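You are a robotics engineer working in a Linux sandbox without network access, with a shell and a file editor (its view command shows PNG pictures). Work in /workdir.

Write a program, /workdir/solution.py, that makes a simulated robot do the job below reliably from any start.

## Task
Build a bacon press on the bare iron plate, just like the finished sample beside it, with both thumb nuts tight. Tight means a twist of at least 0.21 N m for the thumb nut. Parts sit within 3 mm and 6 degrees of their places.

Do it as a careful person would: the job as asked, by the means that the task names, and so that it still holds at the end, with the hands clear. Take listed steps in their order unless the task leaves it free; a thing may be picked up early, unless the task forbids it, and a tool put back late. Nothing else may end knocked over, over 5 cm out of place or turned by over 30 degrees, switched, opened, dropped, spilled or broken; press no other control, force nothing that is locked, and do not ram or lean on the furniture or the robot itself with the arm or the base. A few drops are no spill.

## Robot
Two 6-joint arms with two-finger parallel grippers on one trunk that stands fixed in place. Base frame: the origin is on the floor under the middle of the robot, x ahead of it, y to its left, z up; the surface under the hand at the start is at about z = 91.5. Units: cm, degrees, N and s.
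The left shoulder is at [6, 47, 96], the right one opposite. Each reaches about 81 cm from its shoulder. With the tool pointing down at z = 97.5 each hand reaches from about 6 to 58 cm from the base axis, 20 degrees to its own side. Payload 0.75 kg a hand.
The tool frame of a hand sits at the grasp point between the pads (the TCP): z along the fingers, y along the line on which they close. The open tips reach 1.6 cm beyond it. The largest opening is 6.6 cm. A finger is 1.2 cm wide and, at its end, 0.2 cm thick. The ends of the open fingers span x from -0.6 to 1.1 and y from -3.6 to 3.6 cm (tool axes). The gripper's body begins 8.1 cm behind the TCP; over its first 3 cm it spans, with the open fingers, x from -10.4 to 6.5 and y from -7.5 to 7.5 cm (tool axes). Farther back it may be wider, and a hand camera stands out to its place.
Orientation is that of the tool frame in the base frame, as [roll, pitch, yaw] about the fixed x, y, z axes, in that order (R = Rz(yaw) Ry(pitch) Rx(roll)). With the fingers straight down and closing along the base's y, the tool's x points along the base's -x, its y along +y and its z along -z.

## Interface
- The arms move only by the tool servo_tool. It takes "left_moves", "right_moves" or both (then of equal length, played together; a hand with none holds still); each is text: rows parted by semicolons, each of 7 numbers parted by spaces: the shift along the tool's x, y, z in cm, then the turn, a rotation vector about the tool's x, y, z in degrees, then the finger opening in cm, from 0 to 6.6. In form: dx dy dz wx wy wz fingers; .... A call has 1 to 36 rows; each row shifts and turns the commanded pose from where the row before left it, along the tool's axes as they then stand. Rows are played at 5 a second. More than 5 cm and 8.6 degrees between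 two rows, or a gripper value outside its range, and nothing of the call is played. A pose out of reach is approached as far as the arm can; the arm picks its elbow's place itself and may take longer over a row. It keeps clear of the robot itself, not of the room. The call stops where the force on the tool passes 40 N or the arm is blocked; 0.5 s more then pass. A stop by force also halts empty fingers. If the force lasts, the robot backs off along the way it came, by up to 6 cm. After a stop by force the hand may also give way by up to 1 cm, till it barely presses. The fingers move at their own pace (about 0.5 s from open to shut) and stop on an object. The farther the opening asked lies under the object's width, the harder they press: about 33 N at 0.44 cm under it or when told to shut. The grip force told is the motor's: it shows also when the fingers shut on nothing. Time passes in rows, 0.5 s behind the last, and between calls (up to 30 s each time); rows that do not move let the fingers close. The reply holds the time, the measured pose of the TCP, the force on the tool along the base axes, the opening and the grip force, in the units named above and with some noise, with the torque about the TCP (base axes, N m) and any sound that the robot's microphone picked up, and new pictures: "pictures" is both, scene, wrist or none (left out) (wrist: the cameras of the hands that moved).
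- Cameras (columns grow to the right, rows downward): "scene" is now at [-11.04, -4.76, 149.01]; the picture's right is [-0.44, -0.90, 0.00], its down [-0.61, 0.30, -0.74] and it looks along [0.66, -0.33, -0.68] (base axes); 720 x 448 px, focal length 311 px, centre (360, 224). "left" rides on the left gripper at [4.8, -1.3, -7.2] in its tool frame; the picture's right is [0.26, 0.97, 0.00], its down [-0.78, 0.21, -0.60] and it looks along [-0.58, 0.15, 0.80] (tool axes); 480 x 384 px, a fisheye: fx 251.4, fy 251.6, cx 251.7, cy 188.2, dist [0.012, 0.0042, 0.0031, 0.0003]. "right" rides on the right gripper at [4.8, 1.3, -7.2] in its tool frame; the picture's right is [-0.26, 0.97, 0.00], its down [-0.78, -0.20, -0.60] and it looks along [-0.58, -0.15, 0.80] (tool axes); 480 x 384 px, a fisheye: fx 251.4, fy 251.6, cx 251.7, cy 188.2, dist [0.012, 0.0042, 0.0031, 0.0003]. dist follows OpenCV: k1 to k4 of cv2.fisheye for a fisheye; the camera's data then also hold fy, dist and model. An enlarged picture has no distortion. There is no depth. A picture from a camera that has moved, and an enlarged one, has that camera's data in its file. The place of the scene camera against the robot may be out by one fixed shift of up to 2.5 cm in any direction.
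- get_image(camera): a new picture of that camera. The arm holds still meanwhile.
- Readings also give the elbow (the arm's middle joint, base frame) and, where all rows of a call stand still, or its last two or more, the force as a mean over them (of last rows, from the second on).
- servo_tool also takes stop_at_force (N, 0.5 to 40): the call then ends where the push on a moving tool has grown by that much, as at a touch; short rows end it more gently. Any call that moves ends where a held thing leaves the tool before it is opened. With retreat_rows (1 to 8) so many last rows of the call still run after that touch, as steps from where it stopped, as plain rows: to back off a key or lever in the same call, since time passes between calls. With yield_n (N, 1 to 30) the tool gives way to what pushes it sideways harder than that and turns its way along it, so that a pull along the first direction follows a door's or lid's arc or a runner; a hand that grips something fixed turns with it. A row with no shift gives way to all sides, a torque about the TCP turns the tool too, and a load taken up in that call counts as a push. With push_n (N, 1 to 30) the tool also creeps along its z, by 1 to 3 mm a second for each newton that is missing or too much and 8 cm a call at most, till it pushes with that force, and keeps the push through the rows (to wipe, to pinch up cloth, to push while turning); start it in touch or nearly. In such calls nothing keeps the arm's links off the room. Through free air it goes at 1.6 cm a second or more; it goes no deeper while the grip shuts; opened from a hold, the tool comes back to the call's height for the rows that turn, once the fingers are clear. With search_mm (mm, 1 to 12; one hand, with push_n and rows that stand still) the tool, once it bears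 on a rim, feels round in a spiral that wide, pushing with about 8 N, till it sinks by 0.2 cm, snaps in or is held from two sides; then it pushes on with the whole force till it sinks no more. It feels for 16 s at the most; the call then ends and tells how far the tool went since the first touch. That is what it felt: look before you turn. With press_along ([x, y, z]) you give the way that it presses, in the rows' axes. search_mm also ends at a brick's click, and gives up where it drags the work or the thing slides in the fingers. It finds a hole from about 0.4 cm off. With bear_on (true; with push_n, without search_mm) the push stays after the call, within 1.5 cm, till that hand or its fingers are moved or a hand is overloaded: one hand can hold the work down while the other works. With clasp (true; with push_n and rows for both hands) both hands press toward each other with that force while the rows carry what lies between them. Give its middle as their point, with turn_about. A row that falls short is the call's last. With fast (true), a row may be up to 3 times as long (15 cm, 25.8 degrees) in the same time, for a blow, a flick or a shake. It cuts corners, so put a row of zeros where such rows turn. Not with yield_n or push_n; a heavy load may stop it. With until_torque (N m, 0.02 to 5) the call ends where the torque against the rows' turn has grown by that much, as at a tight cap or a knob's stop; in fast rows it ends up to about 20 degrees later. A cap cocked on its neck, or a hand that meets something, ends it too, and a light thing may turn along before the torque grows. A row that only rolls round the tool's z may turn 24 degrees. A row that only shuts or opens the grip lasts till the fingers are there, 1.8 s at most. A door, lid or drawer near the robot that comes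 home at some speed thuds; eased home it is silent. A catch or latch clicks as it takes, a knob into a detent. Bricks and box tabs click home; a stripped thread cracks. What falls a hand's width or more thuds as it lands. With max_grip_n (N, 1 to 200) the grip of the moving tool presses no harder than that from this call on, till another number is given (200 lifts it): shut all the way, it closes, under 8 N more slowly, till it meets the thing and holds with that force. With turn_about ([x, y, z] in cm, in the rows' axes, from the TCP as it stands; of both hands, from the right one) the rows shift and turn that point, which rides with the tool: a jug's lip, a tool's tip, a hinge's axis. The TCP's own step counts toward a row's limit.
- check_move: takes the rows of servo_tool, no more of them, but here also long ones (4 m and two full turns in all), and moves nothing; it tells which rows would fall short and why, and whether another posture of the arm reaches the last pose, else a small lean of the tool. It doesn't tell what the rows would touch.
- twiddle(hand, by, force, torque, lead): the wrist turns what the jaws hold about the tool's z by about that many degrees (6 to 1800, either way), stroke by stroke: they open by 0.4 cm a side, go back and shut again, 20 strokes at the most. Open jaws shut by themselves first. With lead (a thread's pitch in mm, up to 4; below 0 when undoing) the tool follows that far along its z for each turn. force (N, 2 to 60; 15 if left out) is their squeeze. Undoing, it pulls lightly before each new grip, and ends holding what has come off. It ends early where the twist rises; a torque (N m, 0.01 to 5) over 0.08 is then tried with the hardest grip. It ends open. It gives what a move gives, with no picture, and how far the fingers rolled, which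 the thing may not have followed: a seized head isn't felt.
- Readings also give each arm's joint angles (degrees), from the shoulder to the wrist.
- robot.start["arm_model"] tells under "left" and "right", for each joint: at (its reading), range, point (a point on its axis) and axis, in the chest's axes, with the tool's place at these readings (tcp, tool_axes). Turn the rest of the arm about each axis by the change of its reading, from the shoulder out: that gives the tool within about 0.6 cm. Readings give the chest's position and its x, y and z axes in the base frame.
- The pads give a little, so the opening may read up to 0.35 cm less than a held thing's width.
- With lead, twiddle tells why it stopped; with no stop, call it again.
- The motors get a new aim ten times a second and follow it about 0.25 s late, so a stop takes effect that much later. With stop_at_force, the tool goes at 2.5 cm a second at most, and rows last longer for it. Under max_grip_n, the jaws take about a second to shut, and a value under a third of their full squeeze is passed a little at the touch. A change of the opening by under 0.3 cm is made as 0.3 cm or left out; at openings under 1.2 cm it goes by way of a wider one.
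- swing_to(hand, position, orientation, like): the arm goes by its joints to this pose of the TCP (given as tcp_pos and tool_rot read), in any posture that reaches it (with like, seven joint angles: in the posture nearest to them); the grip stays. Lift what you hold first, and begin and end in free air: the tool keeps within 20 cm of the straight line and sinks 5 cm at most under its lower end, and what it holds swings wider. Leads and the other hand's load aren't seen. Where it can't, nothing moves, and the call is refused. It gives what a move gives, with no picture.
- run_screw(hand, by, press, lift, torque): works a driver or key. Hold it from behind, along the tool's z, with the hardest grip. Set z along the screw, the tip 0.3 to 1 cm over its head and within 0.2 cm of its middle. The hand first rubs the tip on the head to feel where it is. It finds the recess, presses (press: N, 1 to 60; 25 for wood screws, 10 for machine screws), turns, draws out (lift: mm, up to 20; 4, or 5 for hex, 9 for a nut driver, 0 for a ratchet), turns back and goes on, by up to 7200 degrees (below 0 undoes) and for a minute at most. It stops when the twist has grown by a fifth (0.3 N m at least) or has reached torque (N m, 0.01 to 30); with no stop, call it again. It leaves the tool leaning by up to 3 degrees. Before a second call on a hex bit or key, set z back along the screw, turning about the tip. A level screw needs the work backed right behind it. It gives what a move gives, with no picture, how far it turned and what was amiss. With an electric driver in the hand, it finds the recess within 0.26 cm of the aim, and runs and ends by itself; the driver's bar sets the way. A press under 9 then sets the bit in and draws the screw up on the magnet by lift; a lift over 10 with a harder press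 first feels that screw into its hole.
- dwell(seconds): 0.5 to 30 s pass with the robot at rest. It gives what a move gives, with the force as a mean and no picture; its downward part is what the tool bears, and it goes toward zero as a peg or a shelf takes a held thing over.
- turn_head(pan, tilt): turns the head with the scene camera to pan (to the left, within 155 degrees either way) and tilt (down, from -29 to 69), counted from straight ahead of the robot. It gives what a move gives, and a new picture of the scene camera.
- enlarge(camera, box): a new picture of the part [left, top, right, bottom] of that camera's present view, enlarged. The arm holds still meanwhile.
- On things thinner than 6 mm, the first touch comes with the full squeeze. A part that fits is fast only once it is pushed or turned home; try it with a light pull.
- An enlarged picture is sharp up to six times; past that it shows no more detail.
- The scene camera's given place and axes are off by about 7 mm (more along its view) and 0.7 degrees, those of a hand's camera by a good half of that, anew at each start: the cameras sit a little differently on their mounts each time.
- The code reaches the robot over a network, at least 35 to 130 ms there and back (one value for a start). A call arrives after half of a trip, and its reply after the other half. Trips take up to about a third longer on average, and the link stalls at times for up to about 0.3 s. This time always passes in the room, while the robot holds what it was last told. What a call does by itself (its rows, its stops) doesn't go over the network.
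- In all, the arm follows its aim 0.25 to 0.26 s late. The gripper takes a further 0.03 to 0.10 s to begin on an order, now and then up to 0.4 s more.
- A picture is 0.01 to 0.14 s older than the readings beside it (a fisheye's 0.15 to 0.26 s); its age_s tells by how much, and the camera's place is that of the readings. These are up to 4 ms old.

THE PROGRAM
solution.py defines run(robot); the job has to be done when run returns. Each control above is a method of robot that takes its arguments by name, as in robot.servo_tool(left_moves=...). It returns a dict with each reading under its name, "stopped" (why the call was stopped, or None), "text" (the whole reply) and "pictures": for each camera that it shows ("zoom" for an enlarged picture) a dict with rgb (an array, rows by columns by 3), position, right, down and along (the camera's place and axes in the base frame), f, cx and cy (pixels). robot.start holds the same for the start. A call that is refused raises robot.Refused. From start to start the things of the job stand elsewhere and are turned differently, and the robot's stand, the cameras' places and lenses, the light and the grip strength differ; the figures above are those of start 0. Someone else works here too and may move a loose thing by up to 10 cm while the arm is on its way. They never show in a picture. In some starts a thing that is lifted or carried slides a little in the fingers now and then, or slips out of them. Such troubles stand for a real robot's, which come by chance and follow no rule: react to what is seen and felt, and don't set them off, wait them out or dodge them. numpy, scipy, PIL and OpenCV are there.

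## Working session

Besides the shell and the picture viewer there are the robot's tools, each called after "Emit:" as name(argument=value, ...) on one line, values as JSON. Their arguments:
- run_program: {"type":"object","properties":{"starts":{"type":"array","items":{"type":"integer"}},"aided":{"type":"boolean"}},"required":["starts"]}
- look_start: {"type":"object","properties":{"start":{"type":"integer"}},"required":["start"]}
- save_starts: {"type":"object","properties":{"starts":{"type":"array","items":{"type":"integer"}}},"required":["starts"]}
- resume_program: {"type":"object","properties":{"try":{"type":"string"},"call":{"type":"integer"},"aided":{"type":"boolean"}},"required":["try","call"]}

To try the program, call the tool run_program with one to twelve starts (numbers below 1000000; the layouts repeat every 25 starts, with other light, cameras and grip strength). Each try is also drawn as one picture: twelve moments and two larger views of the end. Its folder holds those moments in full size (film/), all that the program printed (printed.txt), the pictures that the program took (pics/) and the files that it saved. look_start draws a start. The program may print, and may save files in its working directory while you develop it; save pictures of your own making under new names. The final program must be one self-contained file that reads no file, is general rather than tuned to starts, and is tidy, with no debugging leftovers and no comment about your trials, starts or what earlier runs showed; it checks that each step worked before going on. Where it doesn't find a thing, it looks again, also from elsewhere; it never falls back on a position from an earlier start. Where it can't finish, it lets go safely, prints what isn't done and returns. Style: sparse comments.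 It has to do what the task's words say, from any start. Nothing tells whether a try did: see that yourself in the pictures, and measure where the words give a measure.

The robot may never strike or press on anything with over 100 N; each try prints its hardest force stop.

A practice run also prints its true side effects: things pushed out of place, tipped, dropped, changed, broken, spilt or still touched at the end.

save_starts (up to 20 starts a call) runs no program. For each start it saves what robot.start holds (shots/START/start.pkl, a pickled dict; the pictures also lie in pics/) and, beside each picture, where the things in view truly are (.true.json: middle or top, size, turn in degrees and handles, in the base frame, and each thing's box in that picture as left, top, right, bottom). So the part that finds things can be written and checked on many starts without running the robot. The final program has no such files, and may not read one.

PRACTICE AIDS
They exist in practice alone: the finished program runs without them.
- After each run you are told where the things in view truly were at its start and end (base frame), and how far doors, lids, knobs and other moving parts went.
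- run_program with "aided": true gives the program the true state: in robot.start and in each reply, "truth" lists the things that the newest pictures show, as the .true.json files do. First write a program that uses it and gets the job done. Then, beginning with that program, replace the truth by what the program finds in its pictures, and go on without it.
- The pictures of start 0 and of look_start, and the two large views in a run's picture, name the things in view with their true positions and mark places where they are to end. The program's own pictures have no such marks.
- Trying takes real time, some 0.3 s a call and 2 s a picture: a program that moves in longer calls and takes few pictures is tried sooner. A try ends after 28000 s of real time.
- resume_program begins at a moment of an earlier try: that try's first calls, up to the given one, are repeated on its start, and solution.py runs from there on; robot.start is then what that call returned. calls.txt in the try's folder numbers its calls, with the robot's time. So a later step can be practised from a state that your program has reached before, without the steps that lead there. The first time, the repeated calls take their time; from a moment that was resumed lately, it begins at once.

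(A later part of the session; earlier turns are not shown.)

```bash
cd /workdir && cat src/a_geom.py src/b_vision.py src/c_belief.py
```

```text
"""Builds the bacon press with a self-calibrating two-arm robot. Units: cm and radians."""
from collections import namedtuple
from functools import partial
from itertools import groupby, islice, product

import cv2
import numpy as np
from scipy.optimize import linprog
from scipy.spatial.transform import Rotation

DEG = np.pi / 180
TABLE = 91.5
UP = np.array([0.0, 0.0, 1.0])
HALF_TURN = np.diag([-1.0, -1.0, 1.0, 1.0])


class Setback(Exception):
    """A step went wrong and may be tried again."""


class Hopeless(Exception):
    """The job cannot be finished."""


def cheapest(options):
    return min((option for option in options if option), key=lambda option: option[0], default=None)


# ---------------------------------------------------------------- geometry

def rot(v):
    return cv2.Rodrigues(np.asarray(v, float))[0]


def unrot(R):
    w = np.array([R[2, 1] - R[1, 2], R[0, 2] - R[2, 0], R[1, 0] - R[0, 1]]) / 2
    s, c = np.linalg.norm(w), (np.trace(R) - 1) / 2
    if c < -0.9:
        return Rotation.from_matrix(R).as_rotvec()
    return w if s < 1e-9 else w * np.arctan2(s, c) / s


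def pose(p=(0, 0, 0), R=None):
    T = np.eye(4)
    T[:3, 3] = p
    if R is not None:
        T[:3, :3] = R
    return T


def inv(T):
    return pose(-T[:3, :3].T @ T[:3, 3], T[:3, :3].T)


def step(twist):
    return pose(twist[:3], rot(twist[3:]))


def between(A, B):
    """The twist, in A's axes, that leads from pose A to pose B."""
    D = inv(A) @ B
    return np.r_[D[:3, 3], unrot(D[:3, :3])]


def apply(T, X):
    return np.asarray(X) @ T[:3, :3].T + T[:3, 3]


def flat(xy, yaw=0.0, z=TABLE):
    return pose((xy[0], xy[1], z), rot(UP * yaw))


def shifted(T, d):
    return pose(T[:3, 3] + d, T[:3, :3])


def yaw_of(T):
    return np.arctan2(T[1, 0], T[0, 0])


def heading(v):
    return np.arctan2(v[1], v[0])


def unit(a):
    return np.array([np.cos(a), np.sin(a)])


def wrap(a, period=2 * np.pi):
    return (a + period / 2) % period - period / 2


def facing(yaw, lean=0.0, tilt=0.0):
    """Tool axes: fingers down, the hand camera looking along yaw, fingers leaning that way and tilted to its left."""
    return rot(UP * yaw) @ rot([tilt, 0, 0]) @ rot([0, -lean, 0]) @ np.diag([-1.0, 1.0, -1.0])


# ---------------------------------------------------------------- shapes

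STUD_X, STUD_TOP, SLAB = 4.75, 10.9, 1.2
FINGER_TIP = 1.6


def outline(length, width, r, z, x=0.0):
    """A closed rectangle with rounded corners at height z."""
    points = [[x + sx * (length / 2 - r) + r * np.cos(a), sy * (width / 2 - r) + r * np.sin(a), z]
              for k, (sx, sy) in enumerate(((1, 1), (-1, 1), (-1, -1), (1, -1)))
              for a in np.linspace(k, k + 1, 7 if r else 1) * np.pi / 2]
    return np.array(points + points[:1])


def ring(r, z, x=0.0):
    a = np.linspace(0, 2 * np.pi, 33)
    return np.c_[x + r * np.cos(a), r * np.sin(a), np.full(len(a), z)]


class Block:
    """An upright box with rounded corners, for clearances and for what hides the view."""

    def __init__(self, length, width, r, height, x=0.0):
        self.core, self.r, self.height, self.x = np.array([length, width]) / 2 - r, r, height, x
        self.solid = np.vstack([outline(length, width, r, z, x) for z in (0, height)])

    def distance(self, X):
        side = np.linalg.norm(np.maximum(np.abs(X[..., :2] - [self.x, 0]) - self.core, 0), axis=-1) - self.r
        above = X[..., 2] - self.height
        return np.hypot(np.maximum(side, 0), np.maximum(above, 0)) + np.minimum(np.maximum(side, above), 0)


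class Shape:
    """Convex solids that give silhouettes, and closed lines that show from the side where they run anticlockwise."""

    def __init__(self, size, solids, lines=(), corner=0.0):
        self.length, self.width, self.height = size
        self.solids, self.lines = [np.vstack(s) for s in solids], list(lines)
        self.round, self.small, self.stack = self.length == self.width, self.length < 4, []
        self.blocks = [Block(self.length, self.width, self.width / 2 if self.round else corner, self.height)]
        half = np.array([self.length, self.width]) / 2
        spread = np.vstack([ring(half[0], 0)[:32:4]] if self.round else
                           [np.linspace([-half[0], y, 0], [half[0], y, 0], 11) for y in (-half[1], 0, half[1])])
        self.foot = np.vstack([spread, np.zeros(3)])


def both_ends(lines, height):
    return lines + [line[::-1] * [1, 1, -1] + height * UP for line in lines]


def bar(width, height, edge=0.0):
    holes = [ring(0.39, height, x) for x in (-STUD_X, STUD_X)]
    if not edge:
        top = outline(13.5, width, 0, height)
        return Shape((13.5, width, height), [[outline(13.5, width, 0, 0), top]], both_ends(holes + [top], height))
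    layers = []
    for a in np.linspace(0, np.pi / 2, 5):
        cut, drop = edge * (1 - np.cos(a)), edge * (1 - np.sin(a))
        layers += [outline(13.5 - 2 * cut, width - 2 * cut, edge - cut + 0.01, z) for z in (drop, height - drop)]
    return Shape((13.5, width, height), [layers], both_ends(holes, height))


def sleeve(r, height):
    layers = [ring(r - 0.05, 0), ring(r, 0.05), ring(r, height - 0.05), ring(r - 0.05, height)]
    lines = [ring(0.48, height), ring(0.35, height - 0.12), layers[-1]]
    return Shape((2 * r, 2 * r, height), [layers], both_ends(lines, height))


def thumb_nut():
    underside = [ring(r, z)[::-1] for r, z in ((0.34, 0), (0.77, 0), (1.35, 0.55))]
    return Shape((2.8, 2.8, 1.5), [[ring(1.35, 0.5), ring(1.35, 1.42), ring(1.3, 1.5)]],
                 [ring(0.34, 1.5), ring(1.3, 1.5)] + underside)


def toppled(shape, turn):
    """The shape as it lies after a turn, in degrees, about a level axis."""
    R = rot(np.array(turn) * DEG)
    X = np.vstack(shape.solids + shape.lines) @ R.T
    low, high = X.min(0), X.max(0)
    T = pose(-np.r_[(low + high)[:2] / 2, low[2]], R)
    return Shape((high - low).round(1), [[apply(T, solid)] for solid in shape.solids],
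                 [apply(T, line) for line in shape.lines])


def plate(stack=SLAB):
    """The iron plate, with parts stacked on it up to the given height."""
    slab = [outline(17, 9.5, 1.2, 0), outline(17, 9.5, 1.2, SLAB - 0.1), outline(16.8, 9.3, 1.1, SLAB)]
    studs = [[ring(0.3, stack, x), ring(0.3, STUD_TOP - 0.15, x), ring(0.2, STUD_TOP, x)]
             for x in (-STUD_X, STUD_X) if stack < STUD_TOP - 0.5]
    shape = Shape((17, 9.5, SLAB), [slab] + studs, corner=1.2)
    shape.blocks += [Block(0.6, 0.6, 0.3, STUD_TOP, x) for x in (-STUD_X, STUD_X)]
    shape.stack = [Block(13.5, width, 0, min(stack, top)) for width, top in ((5.2, 2.4), (3.6, 6.1), (2.8, 12))
                   if stack > SLAB]
    shape.blocks += shape.stack
    return shape


SHAPES = {
    'plate': plate(), 'sample': plate(11.2),
    'weight': bar(5.2, 1.2), 'shield': bar(3.6, 1.0), 'grip': bar(2.8, 2.0, 0.5),
    'spacer': sleeve(0.95, 3.4), 'ferrule': sleeve(1.05, 1.6), 'nut': thumb_nut(),
    'tip': Shape((0.6, 0.6, 1.0), [[ring(0.3, 0), ring(0.3, 0.85), ring(0.2, 1.0)]], [ring(0.2, 1.0)]),
}
SHAPES.update({'lying ' + name: toppled(SHAPES[name], (0, -90, 0)) for name in ('spacer', 'ferrule', 'nut')})
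SHAPES.update({'lying ' + name: toppled(SHAPES[name], (90, 0, 0)) for name in ('weight', 'shield', 'grip')})
SHAPES['upturned nut'] = toppled(SHAPES['nut'], (180, 0, 0))


def finger(sign, opening, z):
    """Corners of a finger's section at depth z of the tool frame: outer and inner front, inner and outer back."""
    up = FINGER_TIP - z
    front, back = 0.9 + 0.19 * up, -0.13 - 0.36 * up
    inner, outer = sign * (opening / 2 + 0.098 * up), sign * (opening / 2 + 0.1 + 0.45 * up)
    return np.array([[front, outer, z], [front, inner, z], [back, inner, z], [back, outer, z]])


def finger_solid(sign, opening):
    knuckle = [[x, sign * (opening / 2 + 3.5), -5.5] for x in (-2, 3.2)]
    return np.vstack([finger(sign, opening, FINGER_TIP), finger(sign, opening, -5.5), knuckle])


def finger_cloud(opening):
    """Points on both fingers, so close together on the outer faces that no stud fits between them."""
    sections = [finger(sign, opening, z) for sign in (-1, 1) for z in np.linspace(FINGER_TIP, -7, 9)]
    return np.vstack(sections + [np.linspace(X[0], X[3], int(X[0, 0] - X[3, 0]) + 2)[1:-1] for X in sections])


def finger_edges(opening):
    lines = [np.vstack([finger(s, opening, -3)[0], finger(s, opening, FINGER_TIP)[:3], finger(s, opening, -3)[2]])
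             for s in (-1, 1)]
    return Shape((opening, 1, 0), [], lines)


def lattice(low, high, gap):
    axes = [np.linspace(a, b, int(np.ceil((b - a) / gap)) + 1) for a, b in zip(low, high)]
    return np.stack(np.meshgrid(*axes, indexing='ij'), -1).reshape(-1, len(axes))


GRIPPER_BODY = np.vstack([lattice((-10.4, -7.5, -8.1), (6.5, 7.5, -8.1), 1.3),
                          lattice((-10.4, -7.5, -11), (6.5, 7.5, -11), 2.5),
                          lattice((4.0, -2, -6.8), (5.8, 2, -6.8), 1.3),
                          lattice((-5, -4, -21), (5, 4, -14), 4)])


# ---------------------------------------------------------------- pictures

def camera_pose(picture):
    axes = Rotation.from_matrix(np.c_[picture['right'], picture['down'], picture['along']])
    return pose(picture['position'], axes.as_matrix())


class View:
    """A picture, with its lens and the edges in it."""

    def __init__(self, picture):
        self.rgb = picture['rgb']
        self.f, self.centre = picture['f'], np.array([picture['cx'], picture['cy']]) - 0.5
        self.dist = picture.get('dist')
        self.size = np.array(self.rgb.shape[1::-1])
        self.tone = cv2.GaussianBlur(16 * np.sqrt(self.rgb.astype(np.float32) + 8), (0, 0), 0.7)
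        self.maps = {}

    def pixels(self, X):
        if self.dist is None:
            return self.centre + self.f * X[..., :2] / np.maximum(X[..., 2:], 0.3)
        r = np.linalg.norm(X[..., :2], axis=-1, keepdims=True) + 1e-9
        a = np.arctan2(r, X[..., 2:])
        return self.centre + self.f * X[..., :2] / r * a * np.polyval(np.r_[self.dist[::-1], 1], a * a)

    def rays(self, U):
        return np.c_[(np.atleast_2d(U) - self.centre) / self.f, np.ones(len(np.atleast_2d(U)))]

    def inside(self, U, margin=3):
        return np.all((U > margin) & (U < self.size - 1 - margin), axis=-1)

    def sample(self, image, U):
        U = U.astype(np.float32)
        return cv2.remap(image, U[..., 0], U[..., 1], cv2.INTER_LINEAR, borderMode=cv2.BORDER_REPLICATE)

    def edge_maps(self, spread):
        """Edge strength in 8 directions, widened to the given number of pixels."""
        if spread not in self.maps:
            gx, gy = (cv2.Sobel(self.tone, -1, *d, scale=1 / 8) for d in ((1, 0), (0, 1)))
            g = np.sqrt((gx ** 2 + gy ** 2).mean(2))
            sharp = np.maximum(g - 0.7 * cv2.GaussianBlur(g, (0, 0), 3), 0)
            angle = np.arctan2(2 * (gx * gy).sum(2), (gx ** 2 - gy ** 2).sum(2)) / 2
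            maps = [sharp / (sharp + 1.5) * np.cos(angle - k * np.pi / 8) ** 8 for k in range(8)]
            maps = [cv2.dilate(m.astype(np.float32), np.ones((spread, spread))) for m in maps]
            self.maps[spread] = np.array([cv2.GaussianBlur(m, (0, 0), 0.3 * spread + 0.3) for m in maps])
        return self.maps[spread]

    def cover(self, solids, grow=3):
        """Mask of what convex solids (in camera axes) hide."""
        mask = np.zeros(self.rgb.shape[:2], np.uint8)
        for X in solids:
            X = X[X[:, 2] > 0.3]
            if len(X) > 2:
                hull = cv2.convexHull(np.clip(self.pixels(X), -2e4, 2e4).astype(np.int32))
                cv2.fillConvexPoly(mask, hull, 1)
        return cv2.dilate(mask, np.ones((2 * grow + 1,) * 2)) > 0


def silhouette(solid, T):
    X = apply(T, solid)
    d = X.mean(0) / np.linalg.norm(X.mean(0))
    a = np.cross(d, [0, 1, 0])
    plane = np.c_[X @ a, X @ np.cross(d, a)] / np.maximum(X @ d, 0.1)[:, None]
    order = cv2.convexHull((plane * 1000).astype(np.float32), returnPoints=False).ravel()
    return solid[np.r_[order, order[0]]]


def contour(view, shape, T, hidden=None, count=240):
    """Points on the edges that the view should show, with their pixels, normals and motion per twist."""
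    lines, eye = [silhouette(s, T) for s in shape.solids], inv(T)[:3, 3]
    lines += [c for c in shape.lines if not shape.solids or np.cross(c[:-1], c[1:]).sum(0) @ (eye - c[0]) > 0]
    A, B = np.vstack([c[:-1] for c in lines]), np.vstack([c[1:] for c in lines])
    ends = [np.clip(view.pixels(apply(T, X)), -view.size, 2 * view.size) for X in (A, B)]
    run = np.r_[0, np.cumsum(np.linalg.norm(ends[1] - ends[0], axis=1) + 1e-9)]
    gap = max(2.0, run[-1] / count)
    at = np.arange(gap / 2, run[-1], gap)
    i = np.searchsorted(run, at) - 1
    along = B[i] - A[i]
    X = A[i] + along * ((at - run[i]) / (run[i + 1] - run[i]))[:, None]
    U = view.pixels(apply(T, X))
    t = view.pixels(apply(T, X + 0.01 * along)) - U
    N = np.c_[t[:, 1], -t[:, 0]] / (np.linalg.norm(t, axis=1, keepdims=True) + 1e-12)
    ok = view.inside(U) & (apply(T, X)[:, 2] > 1)
    if hidden is not None:
        ok[ok] = ~hidden(apply(T, X[ok]), tuple(U[ok, ::-1].T.astype(int)))
    X, U, N = X[ok], U[ok], N[ok]
    J = np.stack([view.pixels(apply(T @ step(e), X)) - U for e in 1e-4 * np.eye(6)], -1) / 1e-4
    return U, N, J, ok.mean() if len(ok) else 0.0


def root(cov):
    value, vector = np.linalg.eigh(cov)
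    return vector * np.sqrt(np.maximum(value, 0))


def rough_match(view, U, N, J, L):
    """Grid search along the three most uncertain ways in which the contour can move."""
    _, size, ways = np.linalg.svd(np.einsum('ni,nij->nj', N, J) @ L / np.sqrt(len(U) / 2), full_matrices=False)
    size, ways = size[:3], ways[:3]
    if size[0] < 1.2:
        return np.zeros(6), 2.0
    spread = 3
    while np.prod(2 * np.ceil(3 * size / spread) + 1) > 15000:
        spread += 2
    axes = [np.arange(-int(3 * s / spread + 0.5), int(3 * s / spread + 0.5) + 1) * spread / max(s, 1e-6) for s in size]
    Z = np.stack(np.meshgrid(*axes), -1).reshape(-1, 3)
    Z = Z[(Z ** 2).sum(1) < 11]
    some = slice(None, None, max(1, len(U) // 110))
    V = U[some] + np.einsum('nij,kj->kni', J[some] @ L @ ways.T, Z)
    V = np.clip(V + 0.5, 0, view.size - 1).astype(int)
    bins = np.round(np.arctan2(N[some, 1], N[some, 0]) / (np.pi / 8)).astype(int) % 8
    score = view.edge_maps(spread)[bins, V[..., 1], V[..., 0]].mean(1) - 0.004 * (Z ** 2).sum(1)
    return L @ ways.T @ Z[score.argmax()], float(spread)


def edge_peaks(view, U, N, reach):
    """Offsets and strengths of the edges that cross each normal."""
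    offsets = np.arange(-reach - 1, reach + 1.1, 0.5)
    line = U[:, None] + offsets[:, None] * N[:, None]
    side = np.c_[-N[:, 1], N[:, 0]][:, None]
    left, middle, right = (view.sample(view.tone, line + k * side) for k in (-1.0, 0.0, 1.0))
    tone = (left + middle + right) / 3
    g = np.sqrt(((tone[:, 2:] - tone[:, :-2]) ** 2).mean(2))
    across = np.sqrt(((right - left)[:, 2:-2] ** 2).mean(2)) / 2
    a, b, c = g[:, :-2], g[:, 1:-1], g[:, 2:]
    peak = (b > a) & (b >= c) & (across < 0.6 * b + 0.3)
    place = offsets[2:-2] + 0.25 * (a - c) / np.minimum(a - 2 * b + c, -1e-6)
    b = np.maximum(b - 0.8, 0)
    return np.where(peak, place, 0), np.where(peak, b / (b + 3), 0)


class Sighting:
    """A shape fitted to a view: its pose T there, and the evidence as a quadratic (H, g) about T."""

    def __init__(self, view, shape, T0, cov, hidden=None):
        self.T, self.score, self.seen = T0, 0.0, 0.0
        self.H, self.g = np.zeros((6, 6)), np.zeros(6)
        L = root(cov)
        U, N, J, _ = contour(view, shape, T0, hidden)
        if len(U) < 20:
            return
        twist, width = rough_match(view, U, N, J, L)
        for width in (1.5 * width, max(0.6 * width, 1.5), 1.0):
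            T = T0 @ step(twist)
            U, N, J, self.seen = contour(view, shape, T, hidden)
            if len(U) < 20:
                return
            place, strength = edge_peaks(view, U, N, np.ceil(2.5 * width))
            A, move, n = np.einsum('ni,nij->nj', N, J), np.zeros(6), np.arange(len(U))
            for w in width * np.array([1.0, 0.85, 0.7, 0.6]):
                fit = strength * np.exp(-0.5 * ((place - (A @ move)[:, None]) / w) ** 2)
                best = fit.argmax(1)
                weight = fit[n, best] * min(1.0, 60 / len(U)) / (0.7 * w) ** 2
                H, g = A.T @ (A * weight[:, None]), A.T @ (weight * place[n, best])
                z = np.linalg.solve(np.eye(6) + L.T @ H @ L, L.T @ (g + H @ twist))
                move = L @ z - twist
            twist = twist + move
        self.T, self.H, self.g = T0 @ step(twist), H, g - H @ move
        self.score = float((strength * np.exp(-0.5 * (place - (A @ move)[:, None]) ** 2)).max(1).mean())
        self.points = U + N * (A @ move)[:, None], fit[n, best]


# ---------------------------------------------------------------- estimates

def nudged(value, twist):
    return value @ step(twist) if value.ndim == 2 else value + twist


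class Belief:
    """Poses and joint offsets, six numbers each, with their common covariance (a Kalman filter)."""

    def __init__(self):
        self.value, self.slot, self.P = {}, {}, np.zeros((0, 0))

    def reset(self, key, value, sigma):
        if key not in self.slot:
            self.slot[key] = len(self.P) + np.arange(6)
            self.P = np.pad(self.P, (0, 6))
        self.P[self.slot[key]] = self.P[:, self.slot[key]] = 0
        self.value[key] = value
        self.loosen(key, sigma)

    def loosen(self, key, sigma):
        self.P[self.slot[key], self.slot[key]] += np.square(sigma)

    def predict(self, model):
        T, J = model(self.value), np.zeros((6, len(self.P)))
        for key, slot in self.slot.items():
            for i, e in zip(slot, 1e-5 * np.eye(6)):
                J[:, i] = between(T, model({**self.value, key: nudged(self.value[key], e)})) / 1e-5
        return T, J

    def update(self, model, sighting, floor):
        """Takes in a sighting of model(values), trusting it no further than the covariance floor."""
        soften = np.linalg.inv(np.eye(6) + sighting.H @ floor)
        H, g = soften @ sighting.H, soften @ sighting.g
        before, change = self.value, np.zeros(len(self.P))
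        for _ in range(2):
            T, J = self.predict(model)
            gain = self.P @ J.T @ np.linalg.inv(np.eye(6) + H @ J @ self.P @ J.T)
            change = gain @ (g - H @ (between(sighting.T, T) - J @ change))
            self.value = {key: nudged(before[key], change[slot]) for key, slot in self.slot.items()}
        self.P = self.P - gain @ H @ J @ self.P
        self.P = (self.P + self.P.T) / 2


def on_top(spread, turn):
    """Doubt about a thing that stands on a level surface."""
    return np.array([spread, spread, 0, 0, 0, turn * DEG])


def propped(W):
    """Whether a loose part at W lies or leans on something else than the table."""
    return W[2, 3] > TABLE + 0.25


class Thing:
    """Something whose pose is kept in the belief, relative to what carries it (a hand, the plate or nothing)."""

    def __init__(self, belief, name):
        self.belief, self.name, self.kind = belief, name, name
        self.known, self.doubtful, self.carrier = False, False, None

    @property
    def shape(self):
        return SHAPES[self.kind]

    @property
    def kinds(self):
        """The ways in which it may be lying."""
        return [kind for kind in SHAPES if kind.endswith(self.name)] if self.doubtful else [self.kind]

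    def put(self, T, sigma, carrier=None):
        self.known, self.carrier = True, carrier
        self.belief.reset(self, T, sigma * np.r_[np.ones(5), not self.shape.round])

    def locate(self, values=None):
        values = values or self.belief.value
        return self.carrier.locate(values) @ values[self] if self.carrier else values[self]

    @property
    def xy(self):
        return self.locate()[:2, 3]

    @property
    def top(self):
        return self.locate()[2, 3] - TABLE + self.shape.height

    def distance(self, X):
        X = apply(inv(self.locate()), X)
        return np.min([block.distance(X) for block in self.shape.blocks], axis=0)
```

```bash
cd /workdir && cat src/d_arm.py src/e_survey.py
```

```text
# ---------------------------------------------------------------- arms

JOINTS = [0, 1, 3, 4, 5, 6]
STICKING = np.array([[-0.12, 0, -0.3, -0.12, -0.35, -0.15], [0.12, 0.15, 0.65, 0.12, 0.15, 0.15]]) * DEG
SAG = 0.048 * DEG  # what the shoulder needs on top of that to lift the arm, for each cm of reach
SPARED = np.array([0, 0.6, 0, 0.3, 0, 0]) * DEG  # smaller moves of these joints are left to the others
LADEN = np.array([[0, 0, -0.6, 0, 0, 0], [0, -0.15, -0.7, 0, 0, 0]]) * DEG  # more lead for carrying the weight
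# Elbow angles, without and with the weight: near full stretch the joints' friction reads as a large force.
STRAIGHTEST, AT_EASE, STRAINED, STRAINED_IN_HASTE = np.array([[38, 43], [51, 67], [34, 56], [44, 78]]) * DEG
LEVERAGE = 95.0  # the tool's reach plus twice the elbow's: beyond this the shoulder is too weak to raise the weight


def about_y(a):
    return np.array([[np.cos(a), 0, np.sin(a)], [0, 1, 0], [-np.sin(a), 0, np.cos(a)]])


def about_z(a):
    return np.array([[np.cos(a), -np.sin(a), 0], [np.sin(a), np.cos(a), 0], [0, 0, 1]])


class Arm:
    """One arm. q is what the motors read, order is what they were told, locate() is where the tool truly is."""

    def __init__(self, robot, side, belief):
        self.robot, self.side, self.belief = robot, side, belief
        start, model = robot.start, robot.start['arm_model'][side]
        points, angles = np.array(model['point']), np.array(model['at']) * DEG
        self.shoulder = points[1] + start['chest position']
        upper = about_z(-heading(points[5] - points[1])) @ (points[3] - points[1])
        self.bend = np.arctan2(upper[0], upper[2]) - angles[1]
        self.upper, self.fore, self.hand = np.linalg.norm([upper, points[5] - points[3], model['tcp'] - points[5]], axis=1)
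        self.ends = (np.array(model['range'])[JOINTS] + [1.5, -1.5]) * DEG
        self.limits = self.ends + np.array([3.5, -3.5]) * DEG
        self.limits[2:5] = [STRAIGHTEST[0], self.limits[2, 1]], [-80 * DEG, 80 * DEG], [20 * DEG, self.limits[4, 1]]
        self.read(start)
        self.order, self.opening = self.q.copy(), min(self.width, 6.6)
        self.learnt = np.zeros((2, 6))
        self.held = self.origin = None
        self.home = pose(self.shoulder + [24, 0, 23], facing(0))

        self.lens = View(start['pictures'][side])
        self.mount, self.offsets, self.base = ((side, name) for name in ('mount', 'offsets', 'base'))
        self.told_mount = inv(self.forward(self.q)) @ camera_pose(start['pictures'][side])
        belief.reset(self.mount, self.told_mount, [0.4] * 3 + [0.3 * DEG] * 3)
        belief.reset(self.base, pose(), [0.2, 0.2, 0.3] + [0.05 * DEG] * 3)
        self.forget()

    def forget(self):
        """Gives up what was learnt about the errors of the joints."""
        self.belief.reset(self.offsets, np.zeros(6), np.array([1, 1, 1, 2.5, 2.5, 3]) * DEG)
        self.calibrated, self.misses = False, 0

    def forward(self, q):
        turn, fore = about_z(q[0]), about_y(q[1] + q[2])
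        wrist = self.shoulder + turn @ (self.upper * about_y(q[1] + self.bend)[:, 2] + self.fore * fore[:, 2])
        R = turn @ fore @ about_z(q[3]) @ about_y(q[4]) @ about_z(q[5])
        return pose(wrist + self.hand * R[:, 2], R)

    def backward(self, T):
        w = T[:3, 3] - self.hand * T[:3, 2] - self.shoulder
        d, pitch = np.linalg.norm(w), np.arctan2(np.hypot(w[0], w[1]), w[2])
        above, below = (np.arccos(np.clip((a * a + d * d - b * b) / (2 * a * d), -1, 1))
                        for a, b in ((self.upper, self.fore), (self.fore, self.upper)))
        R = (about_z(heading(w)) @ about_y(pitch + below)).T @ T[:3, :3]
        return np.array([heading(w), pitch - above - self.bend, above + below + self.bend,
                         heading(R[:, 2]), np.arccos(np.clip(R[2, 2], -1, 1)), np.arctan2(R[2, 1], -R[2, 0])])

    def locate(self, values=None, q=None):
        values = values or self.belief.value
        return values[self.base] @ self.forward((self.q if q is None else q) + values[self.offsets])

    def camera(self, values=None):
        return self.locate(values) @ (values or self.belief.value)[self.mount]

    def joints_for(self, T):
        return wrap(self.backward(inv(self.belief.value[self.base]) @ T) - self.belief.value[self.offsets])

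    def reaches(self, T, spare=0.0, laden=False):
        q, spare = self.joints_for(T), spare * DEG * np.array([0, 0, 1, 1, 1, 2])
        within = np.all((q > self.limits[:, 0] + spare) & (q < self.limits[:, 1] - spare))
        return bool(within) and not (laden and q[2] < STRAIGHTEST[1])

    def radius(self, xy):
        return np.linalg.norm(np.asarray(xy)[..., :2] - self.shoulder[:2], axis=-1)

    def outward(self, xy):
        return heading(np.asarray(xy)[:2] - self.shoulder[:2])

    @property
    def laden(self):
        return bool(self.held) and self.held.name == 'weight'

    @property
    def holds(self):
        return bool(self.held) and self.width > self.held.shape.width - 0.5

    def leverage(self, T):
        q = self.joints_for(T)
        return (T[:2, 3] - self.shoulder[:2]) @ unit(q[0]) + 2 * self.upper * np.sin(q[1] + self.bend)

    def raised(self, T, level, laden=False):
        """The pose lifted to a level over the table, and drawn in or straightened so that elbow and wrist are at ease."""
        rise, load = max(0.0, TABLE + level - T[2, 3]), int(laden or self.laden)
        elbow = np.clip(self.joints_for(T)[2] + 1.5 * DEG * rise, STRAIGHTEST[load], AT_EASE[load])
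        inward = -np.r_[unit(self.outward(T[:3, 3] - self.hand * T[:3, 2])), 0]
        T = shifted(T, UP * rise)
        for _ in range(300):
            q = self.joints_for(T)
            if q[4] > self.limits[4, 1]:
                T = pose(T[:3, 3], rot(np.cross(UP, inward) * DEG) @ T[:3, :3])
            elif q[2] < elbow - 1e-6 and self.radius(T[:3, 3]) > 20:
                T = shifted(T, 0.25 * inward)
            else:
                break
        return T

    def read(self, reply):
        R = Rotation.from_euler('xyz', reply[self.side + '_tool_rot'], degrees=True).as_matrix()
        self.q = self.backward(pose(reply[self.side + '_tcp_pos'], R))
        self.width = reply[self.side + '_gripper_width']
        self.twist = -float(np.dot(reply[self.side + '_ft_torque'], R[:, 2]))

    def picture(self, box=None):
        if box is None:
            picture = self.robot.get_image(camera=self.side)['pictures'][self.side]
        else:
            picture = self.robot.enlarge(camera=self.side, box=[int(v) for v in box])['pictures']['zoom']
        self.q = self.backward(camera_pose(picture) @ inv(self.told_mount))
        return picture

    def rows_between(self, a, b):
        twist = between(self.forward(a), self.forward(b))
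        rolls_only = np.allclose(a[:5], b[:5])
        if np.linalg.norm(twist[:3]) < 4.95 and np.linalg.norm(twist[3:]) < (23.9 if rolls_only else 8.5) * DEG:
            return [np.r_[twist[:3], twist[3:] / DEG, self.opening]]
        return self.rows_between(a, (a + b) / 2) + self.rows_between((a + b) / 2, b)

    def play(self, orders, **options):
        """Sends joint orders as rows. Returns why the arm stopped early, if it did."""
        orders, before = [np.clip(order, *self.ends.T) for order in orders], self.q
        rows = [row for a, b in zip([self.order] + orders, orders) for row in self.rows_between(a, b)]
        for i in range(0, len(rows), 36):
            text = ';'.join(' '.join('%.4f' % v for v in row) for row in rows[i:i + 36])
            reply = self.robot.servo_tool(**{self.side + '_moves': text}, **options)
            self.read(reply)
            stopped = reply['stopped'] or 'out of reach' in reply['text'] and 'out of reach'
            if stopped:
                break
        stopped = stopped or np.abs(self.q - orders[-1]).max() > 9 * DEG and 'far from its aim'
        self.order = self.q if stopped else orders[-1]
        posture = np.abs(self.q - before)[:5].max()
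        self.belief.loosen(self.offsets, np.full(6, 0.1 * DEG) * np.sqrt(posture))
        return stopped

    def band(self, q):
        """How far ahead each joint must be ordered to move down (first row) or up (second row)."""
        band = STICKING + self.learnt + LADEN * self.laden
        band[0, 1] -= SAG * (1.3 if self.laden else 1) * self.radius(self.forward(q)[:3, 3])
        return band

    def in_turns(self, path, least):
        """Where the elbow is straighter than least, it takes turns with the shoulder instead of working against it.

        The joint that waits is first eased the same way as the other, so that their frictions cancel in the reading."""
        def strained(ends):
            return np.prod((ends[1] - ends[0])[1:3]) < 0 and min(ends[0][2], ends[1][2]) < least

        for hard, run in groupby(zip([self.q] + path, path), strained):
            run = list(run)
            if not hard:
                yield from (q for _, q in run)
                continue
            a, b = run[0][0], run[-1][1]
            middle = (a + b) / 2
            R, wrist = self.forward(middle)[:3, :3], pose((0, 0, -self.hand))
            middle[1:3] = np.minimum(a, b)[1:3] - 1.5 * DEG
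            corner = self.backward(pose((self.forward(middle) @ wrist)[:3, 3], R) @ inv(wrist))
            for start, end in ((a, corner), (corner, b)):
                start = np.where(np.arange(6) == 1 + np.abs(end - start)[1:3].argmin(), end, start)
                yield from (start + (end - start) * np.sin(t) ** 2 for t in np.linspace(0, np.pi / 2, len(run) + 3)[1:])
                yield end

    def follow(self, path, learn=True, press=False, quick=False):
        """Goes through joint positions, ordering each joint as far ahead as its friction needs."""
        lead, way, run = self.order - self.q, np.zeros(6, int), np.zeros(6)
        orders, last = [], self.q
        for q in self.in_turns(path, (STRAINED_IN_HASTE if quick else STRAINED)[int(self.laden)]):
            moves = np.abs(q - last) > 0.03 * DEG
            turn = np.where(moves, np.sign(q - last), way).astype(int)
            run = np.where(turn == way, run, 0) + np.where(moves, np.abs(q - last), 0)
            way, last = turn, np.where(moves, q, last)
            lead = np.where(way == 0, lead, self.band(q)[(way + 1) // 2, range(6)])
            if press:
                lead[1] = max(lead[1], self.band(q)[:, 1].mean())
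            orders.append(q + lead)
        stopped = self.play(orders + orders[-1:])
        if stopped:
            raise Setback('the %s arm stopped (%s)' % (self.side, stopped))
        if learn:
            miss = np.clip(path[-1] - self.q, -1.5 * DEG, 1.5 * DEG) * (way != 0)
            self.learnt += 0.5 * miss * np.where(np.array([way < 0, way > 0]), 1, 0.7 * (run > 1.5 * DEG))
            middle, spread = self.learnt.mean(0), np.diff(self.learnt, axis=0) / 2
            self.learnt = middle + np.array([[-1], [1]]) * np.clip(spread, *np.outer([-0.1, 0.3], [1, 3, 2, 1, 1, 1]) * DEG)

    def pace(self, a, b, stride):
        """Joint positions on the way from a to b, about a stride of the tool apart."""
        poses = [self.forward(a + (b - a) * t) for t in np.linspace(0, 1, 7)]
        steps = np.array([between(A, B) for A, B in zip(poses, poses[1:])])
        count = 6 * max(np.linalg.norm(steps[:, :3], axis=1).max() / stride,
                        np.linalg.norm(steps[:, 3:], axis=1).max() / (7.5 * DEG))
        return list(np.linspace(a, b, int(np.ceil(count - 0.02)) + 1)[1:])

    def slide(self, T, stride=1.5, **options):
        """Moves the tool in a straight line."""
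        A = self.locate()
        twist = between(A, T)
        count = int(max(1, np.ceil(np.linalg.norm(twist[:3]) / stride), np.ceil(np.linalg.norm(twist[3:]) / (6 * DEG))))
        poses = [A @ step(twist * t) for t in np.linspace(0, 1, count + 1)[1:]]
        if not self.reaches(T, -3):
            raise Setback('a move is out of the %s arm\'s reach' % self.side)
        self.follow([self.joints_for(P) for P in poses], **options)

    def lift(self, rise, stride=1.5):
        """Goes straight up, or up and inward where the arm is too short for that."""
        T = shifted(self.locate(), rise * UP)
        if self.reaches(T, -3, self.laden):
            self.slide(T, stride)
        else:
            self.follow(self.pace(self.q, self.joints_for(self.raised(self.locate(), T[2, 3] - TABLE)), stride), quick=True)

    def inch(self, T, point):
        """A short, exact move. Returns by how much the given point of the tool misses its place."""
        q = self.joints_for(T)
        spared = np.abs(q - self.q) < SPARED
        at = pose(point)
        J = np.stack([between(T @ at, self.locate(q=q + e) @ at) for e in 1e-4 * np.eye(6)], 1) / 1e-4
        J = J / np.array([0.02, 0.02, 0.04, 0.5 * DEG, 0.5 * DEG, 0.15 * DEG])[:, None]
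        q[~spared] += np.linalg.lstsq(J[:, ~spared], J[:, spared] @ (q - self.q)[spared], rcond=None)[0]
        q[spared] = self.q[spared]
        self.follow(self.pace(self.q, q, 0.4) or [q])
        return apply(self.locate(), point) - apply(T, point)

    def settle(self, T, point, across, along=0.25):
        """Inches up to T. Returns how far too high the point stays, as when the hand stands on something."""
        learnt = self.learnt.copy()
        for _ in range(4):
            miss = self.inch(T, point)
            if np.hypot(*miss[:2]) < across and abs(miss[2]) < along:
                break
        if miss[2] > along:
            self.learnt = learnt
            self.relax()
        return miss[2]

    def roll(self, angle, stride, **options):
        """Turns the last joint alone. Returns why it stopped early, if it did."""
        count = int(np.ceil(abs(angle - self.order[5]) / stride))
        return self.play([np.r_[self.order[:5], a] for a in np.linspace(self.order[5], angle, count + 1)[1:]], **options)

    def relax(self):
        """Takes the strain off the joints, so that the arm stays put when it lets go."""
        order = self.q + self.band(self.q).mean(0)
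        self.play([order, order])

    def grip(self, opening):
        self.opening = opening
        self.play([self.order])


# ---------------------------------------------------------------- the view from the head

WORK_LOW, WORK_HIGH = np.array([24.0, -68.0]), np.array([69.0, 38.0])
# Brightness against the table top, and the log ratios of red to green and of green to blue.
COLOURS = {'plate': (0.17, 0.05, 0.06), 'sample': (0.17, 0.05, 0.06), 'weight': (0.35, 0.02, 0.01),
           'shield': (0.41, 0.47, 0.36), 'grip': (0.33, 0.25, 0.23), 'spacer': (0.7, 0.0, 0.0),
           'ferrule': (0.5, 0.2, 0.62), 'nut': (0.46, 0.21, 0.66), 'table': (0.95, 0.0, 0.0)}


def bearings(kind):
    """The yaws at which a small part has to be tried."""
    return [0.0] if SHAPES[kind].round else np.arange(0, 360 if kind == 'lying nut' else 180, 30) * DEG


def unlikely(kind):
    """The handicap for taking a bar to stand on its edge, which looks much like lying flat."""
    return 0.07 * (kind.startswith('lying') and not SHAPES[kind].small)


def stitched(tiles, f, low, high):
    """One picture, with the table top equally bright all over, from enlarged parts of one view."""
    size = np.ceil((high - low) * f).astype(int)
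    rays = low + (lattice((0, 0), size - 1, 1).reshape(*size, 2).swapaxes(0, 1) + 0.5) / f
    total, weights = np.zeros((*size[::-1], 3), np.float32), np.full((*size[::-1], 1), 1e-6, np.float32)
    for tile in tiles:
        view = View(tile)
        U = view.centre + view.f * rays
        rgb = view.sample(view.rgb, U).astype(np.float32)
        weight = np.clip(np.minimum(U, view.size - 1 - U).min(-1, keepdims=True), 0, 30).astype(np.float32)
        shared = (weight[..., 0] > 0) & (weights[..., 0] > 1)
        gain = (total / weights)[shared].sum() / rgb[shared].sum() if shared.any() else 1.0
        total += gain * rgb * weight
        weights += weight
    rgb = total / weights
    grey = rgb.min(2)
    white = np.median(rgb[grey > 0.8 * np.percentile(grey, 90)], axis=0)
    return {'rgb': rgb * (200 / white), 'f': f, 'cx': -low[0] * f, 'cy': -low[1] * f}


class Overview(View):
    """The stitched picture of the work area, and the search for things in it."""

    def __init__(self, picture, camera):
        super().__init__(picture)
        self.camera = camera
        logs = np.log((cv2.GaussianBlur(self.rgb, (0, 0), 1.0) + 2) / 200)
        self.colour = np.dstack([np.log(np.exp(logs).mean(2)), -np.diff(logs, axis=2)])
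        self.bare = cv2.morphologyEx((self.likeness('table') > 0.3).astype(np.uint8), cv2.MORPH_OPEN, np.ones((5, 5)))
        _, labels, stats, _ = cv2.connectedComponentsWithStats(self.bare)
        top = (labels == 1 + stats[1:, cv2.CC_STAT_AREA].argmax()).astype(np.uint8)
        self.table = cv2.fillConvexPoly(np.zeros_like(top), cv2.convexHull(cv2.findNonZero(top)), 1)
        self.claimed = np.zeros(top.shape, bool)

    @property
    def unclaimed(self):
        return (self.table > 0) & ~self.claimed

    def likeness(self, kind):
        if kind not in self.maps:
            bright, red, blue = COLOURS[kind.split()[-1]]
            off = (self.colour - [np.log(bright), red, blue]) / [0.27, 0.07 + 0.1 * red, 0.07 + 0.15 * blue]
            self.maps[kind] = np.exp(-0.5 * (off ** 2).sum(2)).astype(np.float32)
        return self.maps[kind]

    def at(self, image, X):
        U = self.pixels(apply(inv(self.camera()), X))
        return self.sample(image, U.reshape(len(X), -1, 2)).reshape(U.shape[:-1]) * self.inside(U, 0)

    def on_table(self, X):
        """Whether points lie on the top; the table's front face looks the same, hence the second test."""
        return (self.at(self.table, X) > 0) & (self.at(self.table, X - 3.5 * UP) > 0)

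    def solids(self, blocks, T):
        return [apply(inv(self.camera()) @ T, block.solid) for block in blocks]

    def claim(self, shape, T):
        self.claimed |= self.cover(self.solids(shape.blocks, T), 2)

    def fit(self, kind, shape, T, sigma):
        """The sighting of a shape near the pose T, with its place in the room and its merit."""
        hidden = self.cover(self.solids(shape.stack, T)) | self.claimed
        found = Sighting(self, shape, inv(self.camera()) @ T, np.diag(sigma ** 2), lambda X, pixels: hidden[pixels])
        found.kind, found.place = kind, self.camera() @ found.T
        face = self.cover([apply(found.T, shape.solids[0])], 0) & ~hidden
        colour = self.likeness(kind)[face].mean() if face.any() else 0.0
        found.merit = found.score * min(1.0, colour / 0.35, found.seen / 0.45) - unlikely(kind)
        return found

    def find_long(self, kind, shape, level):
        """The best sighting of a bar or a plate: a patch of its colour first, then its edges."""
        cell = 1 / 3
        grid = lattice(WORK_LOW, WORK_HIGH, cell)
        grid = np.c_[grid, np.full(len(grid), level + 0.7 * shape.height)].reshape(len(np.unique(grid[:, 0])), -1, 3)
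        patch = self.at(self.likeness(kind) * self.unclaimed, grid).astype(np.float32)
        near = lattice((-12, -12), (12, 12), cell).reshape(73, 73, 2)
        yaws, answers = np.arange(0, 180, 7.5) * DEG, []
        for yaw in yaws:
            beyond = (np.abs(near @ about_z(yaw)[:2, :2]) - [shape.length / 2, max(shape.width, shape.height) / 2]).max(2)
            inner, band = beyond < 0, (beyond > 0.8) & (beyond < 2)
            answers.append(cv2.filter2D(patch, -1, inner / inner.sum() - 0.7 * band / band.sum(),
                                        borderType=cv2.BORDER_CONSTANT))
        answers, fits = np.array(answers), []
        for _ in range(1 if kind == 'plate' else 2):
            k, i, j = np.unravel_index(answers.argmax(), answers.shape)
            fits.append(self.fit(kind, shape, flat(grid[i, j], yaws[k], level), on_top(1.0, 5)))
            answers[:, np.linalg.norm(grid - grid[i, j], axis=2) < 5] = -1
        return max(fits, key=lambda fit: fit.merit)

    def specks(self):
        """Rays to small things that nothing known accounts for."""
        grey = np.float32(self.tone.min(2))
        gx, gy = (cv2.Sobel(grey, -1, *d, scale=1 / 8) * self.unclaimed for d in ((1, 0), (0, 1)))
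        size = np.sqrt(gx ** 2 + gy ** 2) + 4
        xx, xy, yy = (cv2.GaussianBlur(a * b / size ** 2, (0, 0), 10) for a, b in ((gx, gx), (gx, gy), (gy, gy)))
        corner = (xx + yy) / 2 - np.hypot((xx - yy) / 2, xy)
        v, u = np.nonzero((corner == cv2.dilate(corner, np.ones((15, 15)))) & (corner > 0.006) & self.unclaimed)
        order = np.argsort(-corner[v, u])[:25]
        return self.rays(np.c_[u, v][order]) @ self.camera()[:3, :3].T

    def find_small(self, kinds, level):
        """Sightings of small parts, the best first and none on top of another."""
        fits, eye = [], self.camera()[:3, 3]
        for ray in self.specks():
            for kind in kinds:
                shape = SHAPES[kind]
                xy = (eye + ray * (level + 0.7 * shape.height - eye[2]) / ray[2])[:2]
                if np.all((xy > WORK_LOW - 6) & (xy < WORK_HIGH + 3)):
                    doubt = on_top(0.8, 0 if shape.round else 12)
                    fits += [self.fit(kind, shape, flat(xy, yaw, level), doubt) for yaw in bearings(kind)]
        best = []
        for fit in sorted(fits, key=lambda fit: -fit.merit):
            if fit.merit > 0.42 and all(np.linalg.norm((fit.place - other.place)[:2, 3]) > 1.8 for other in best):
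                best.append(fit)
        return best
```

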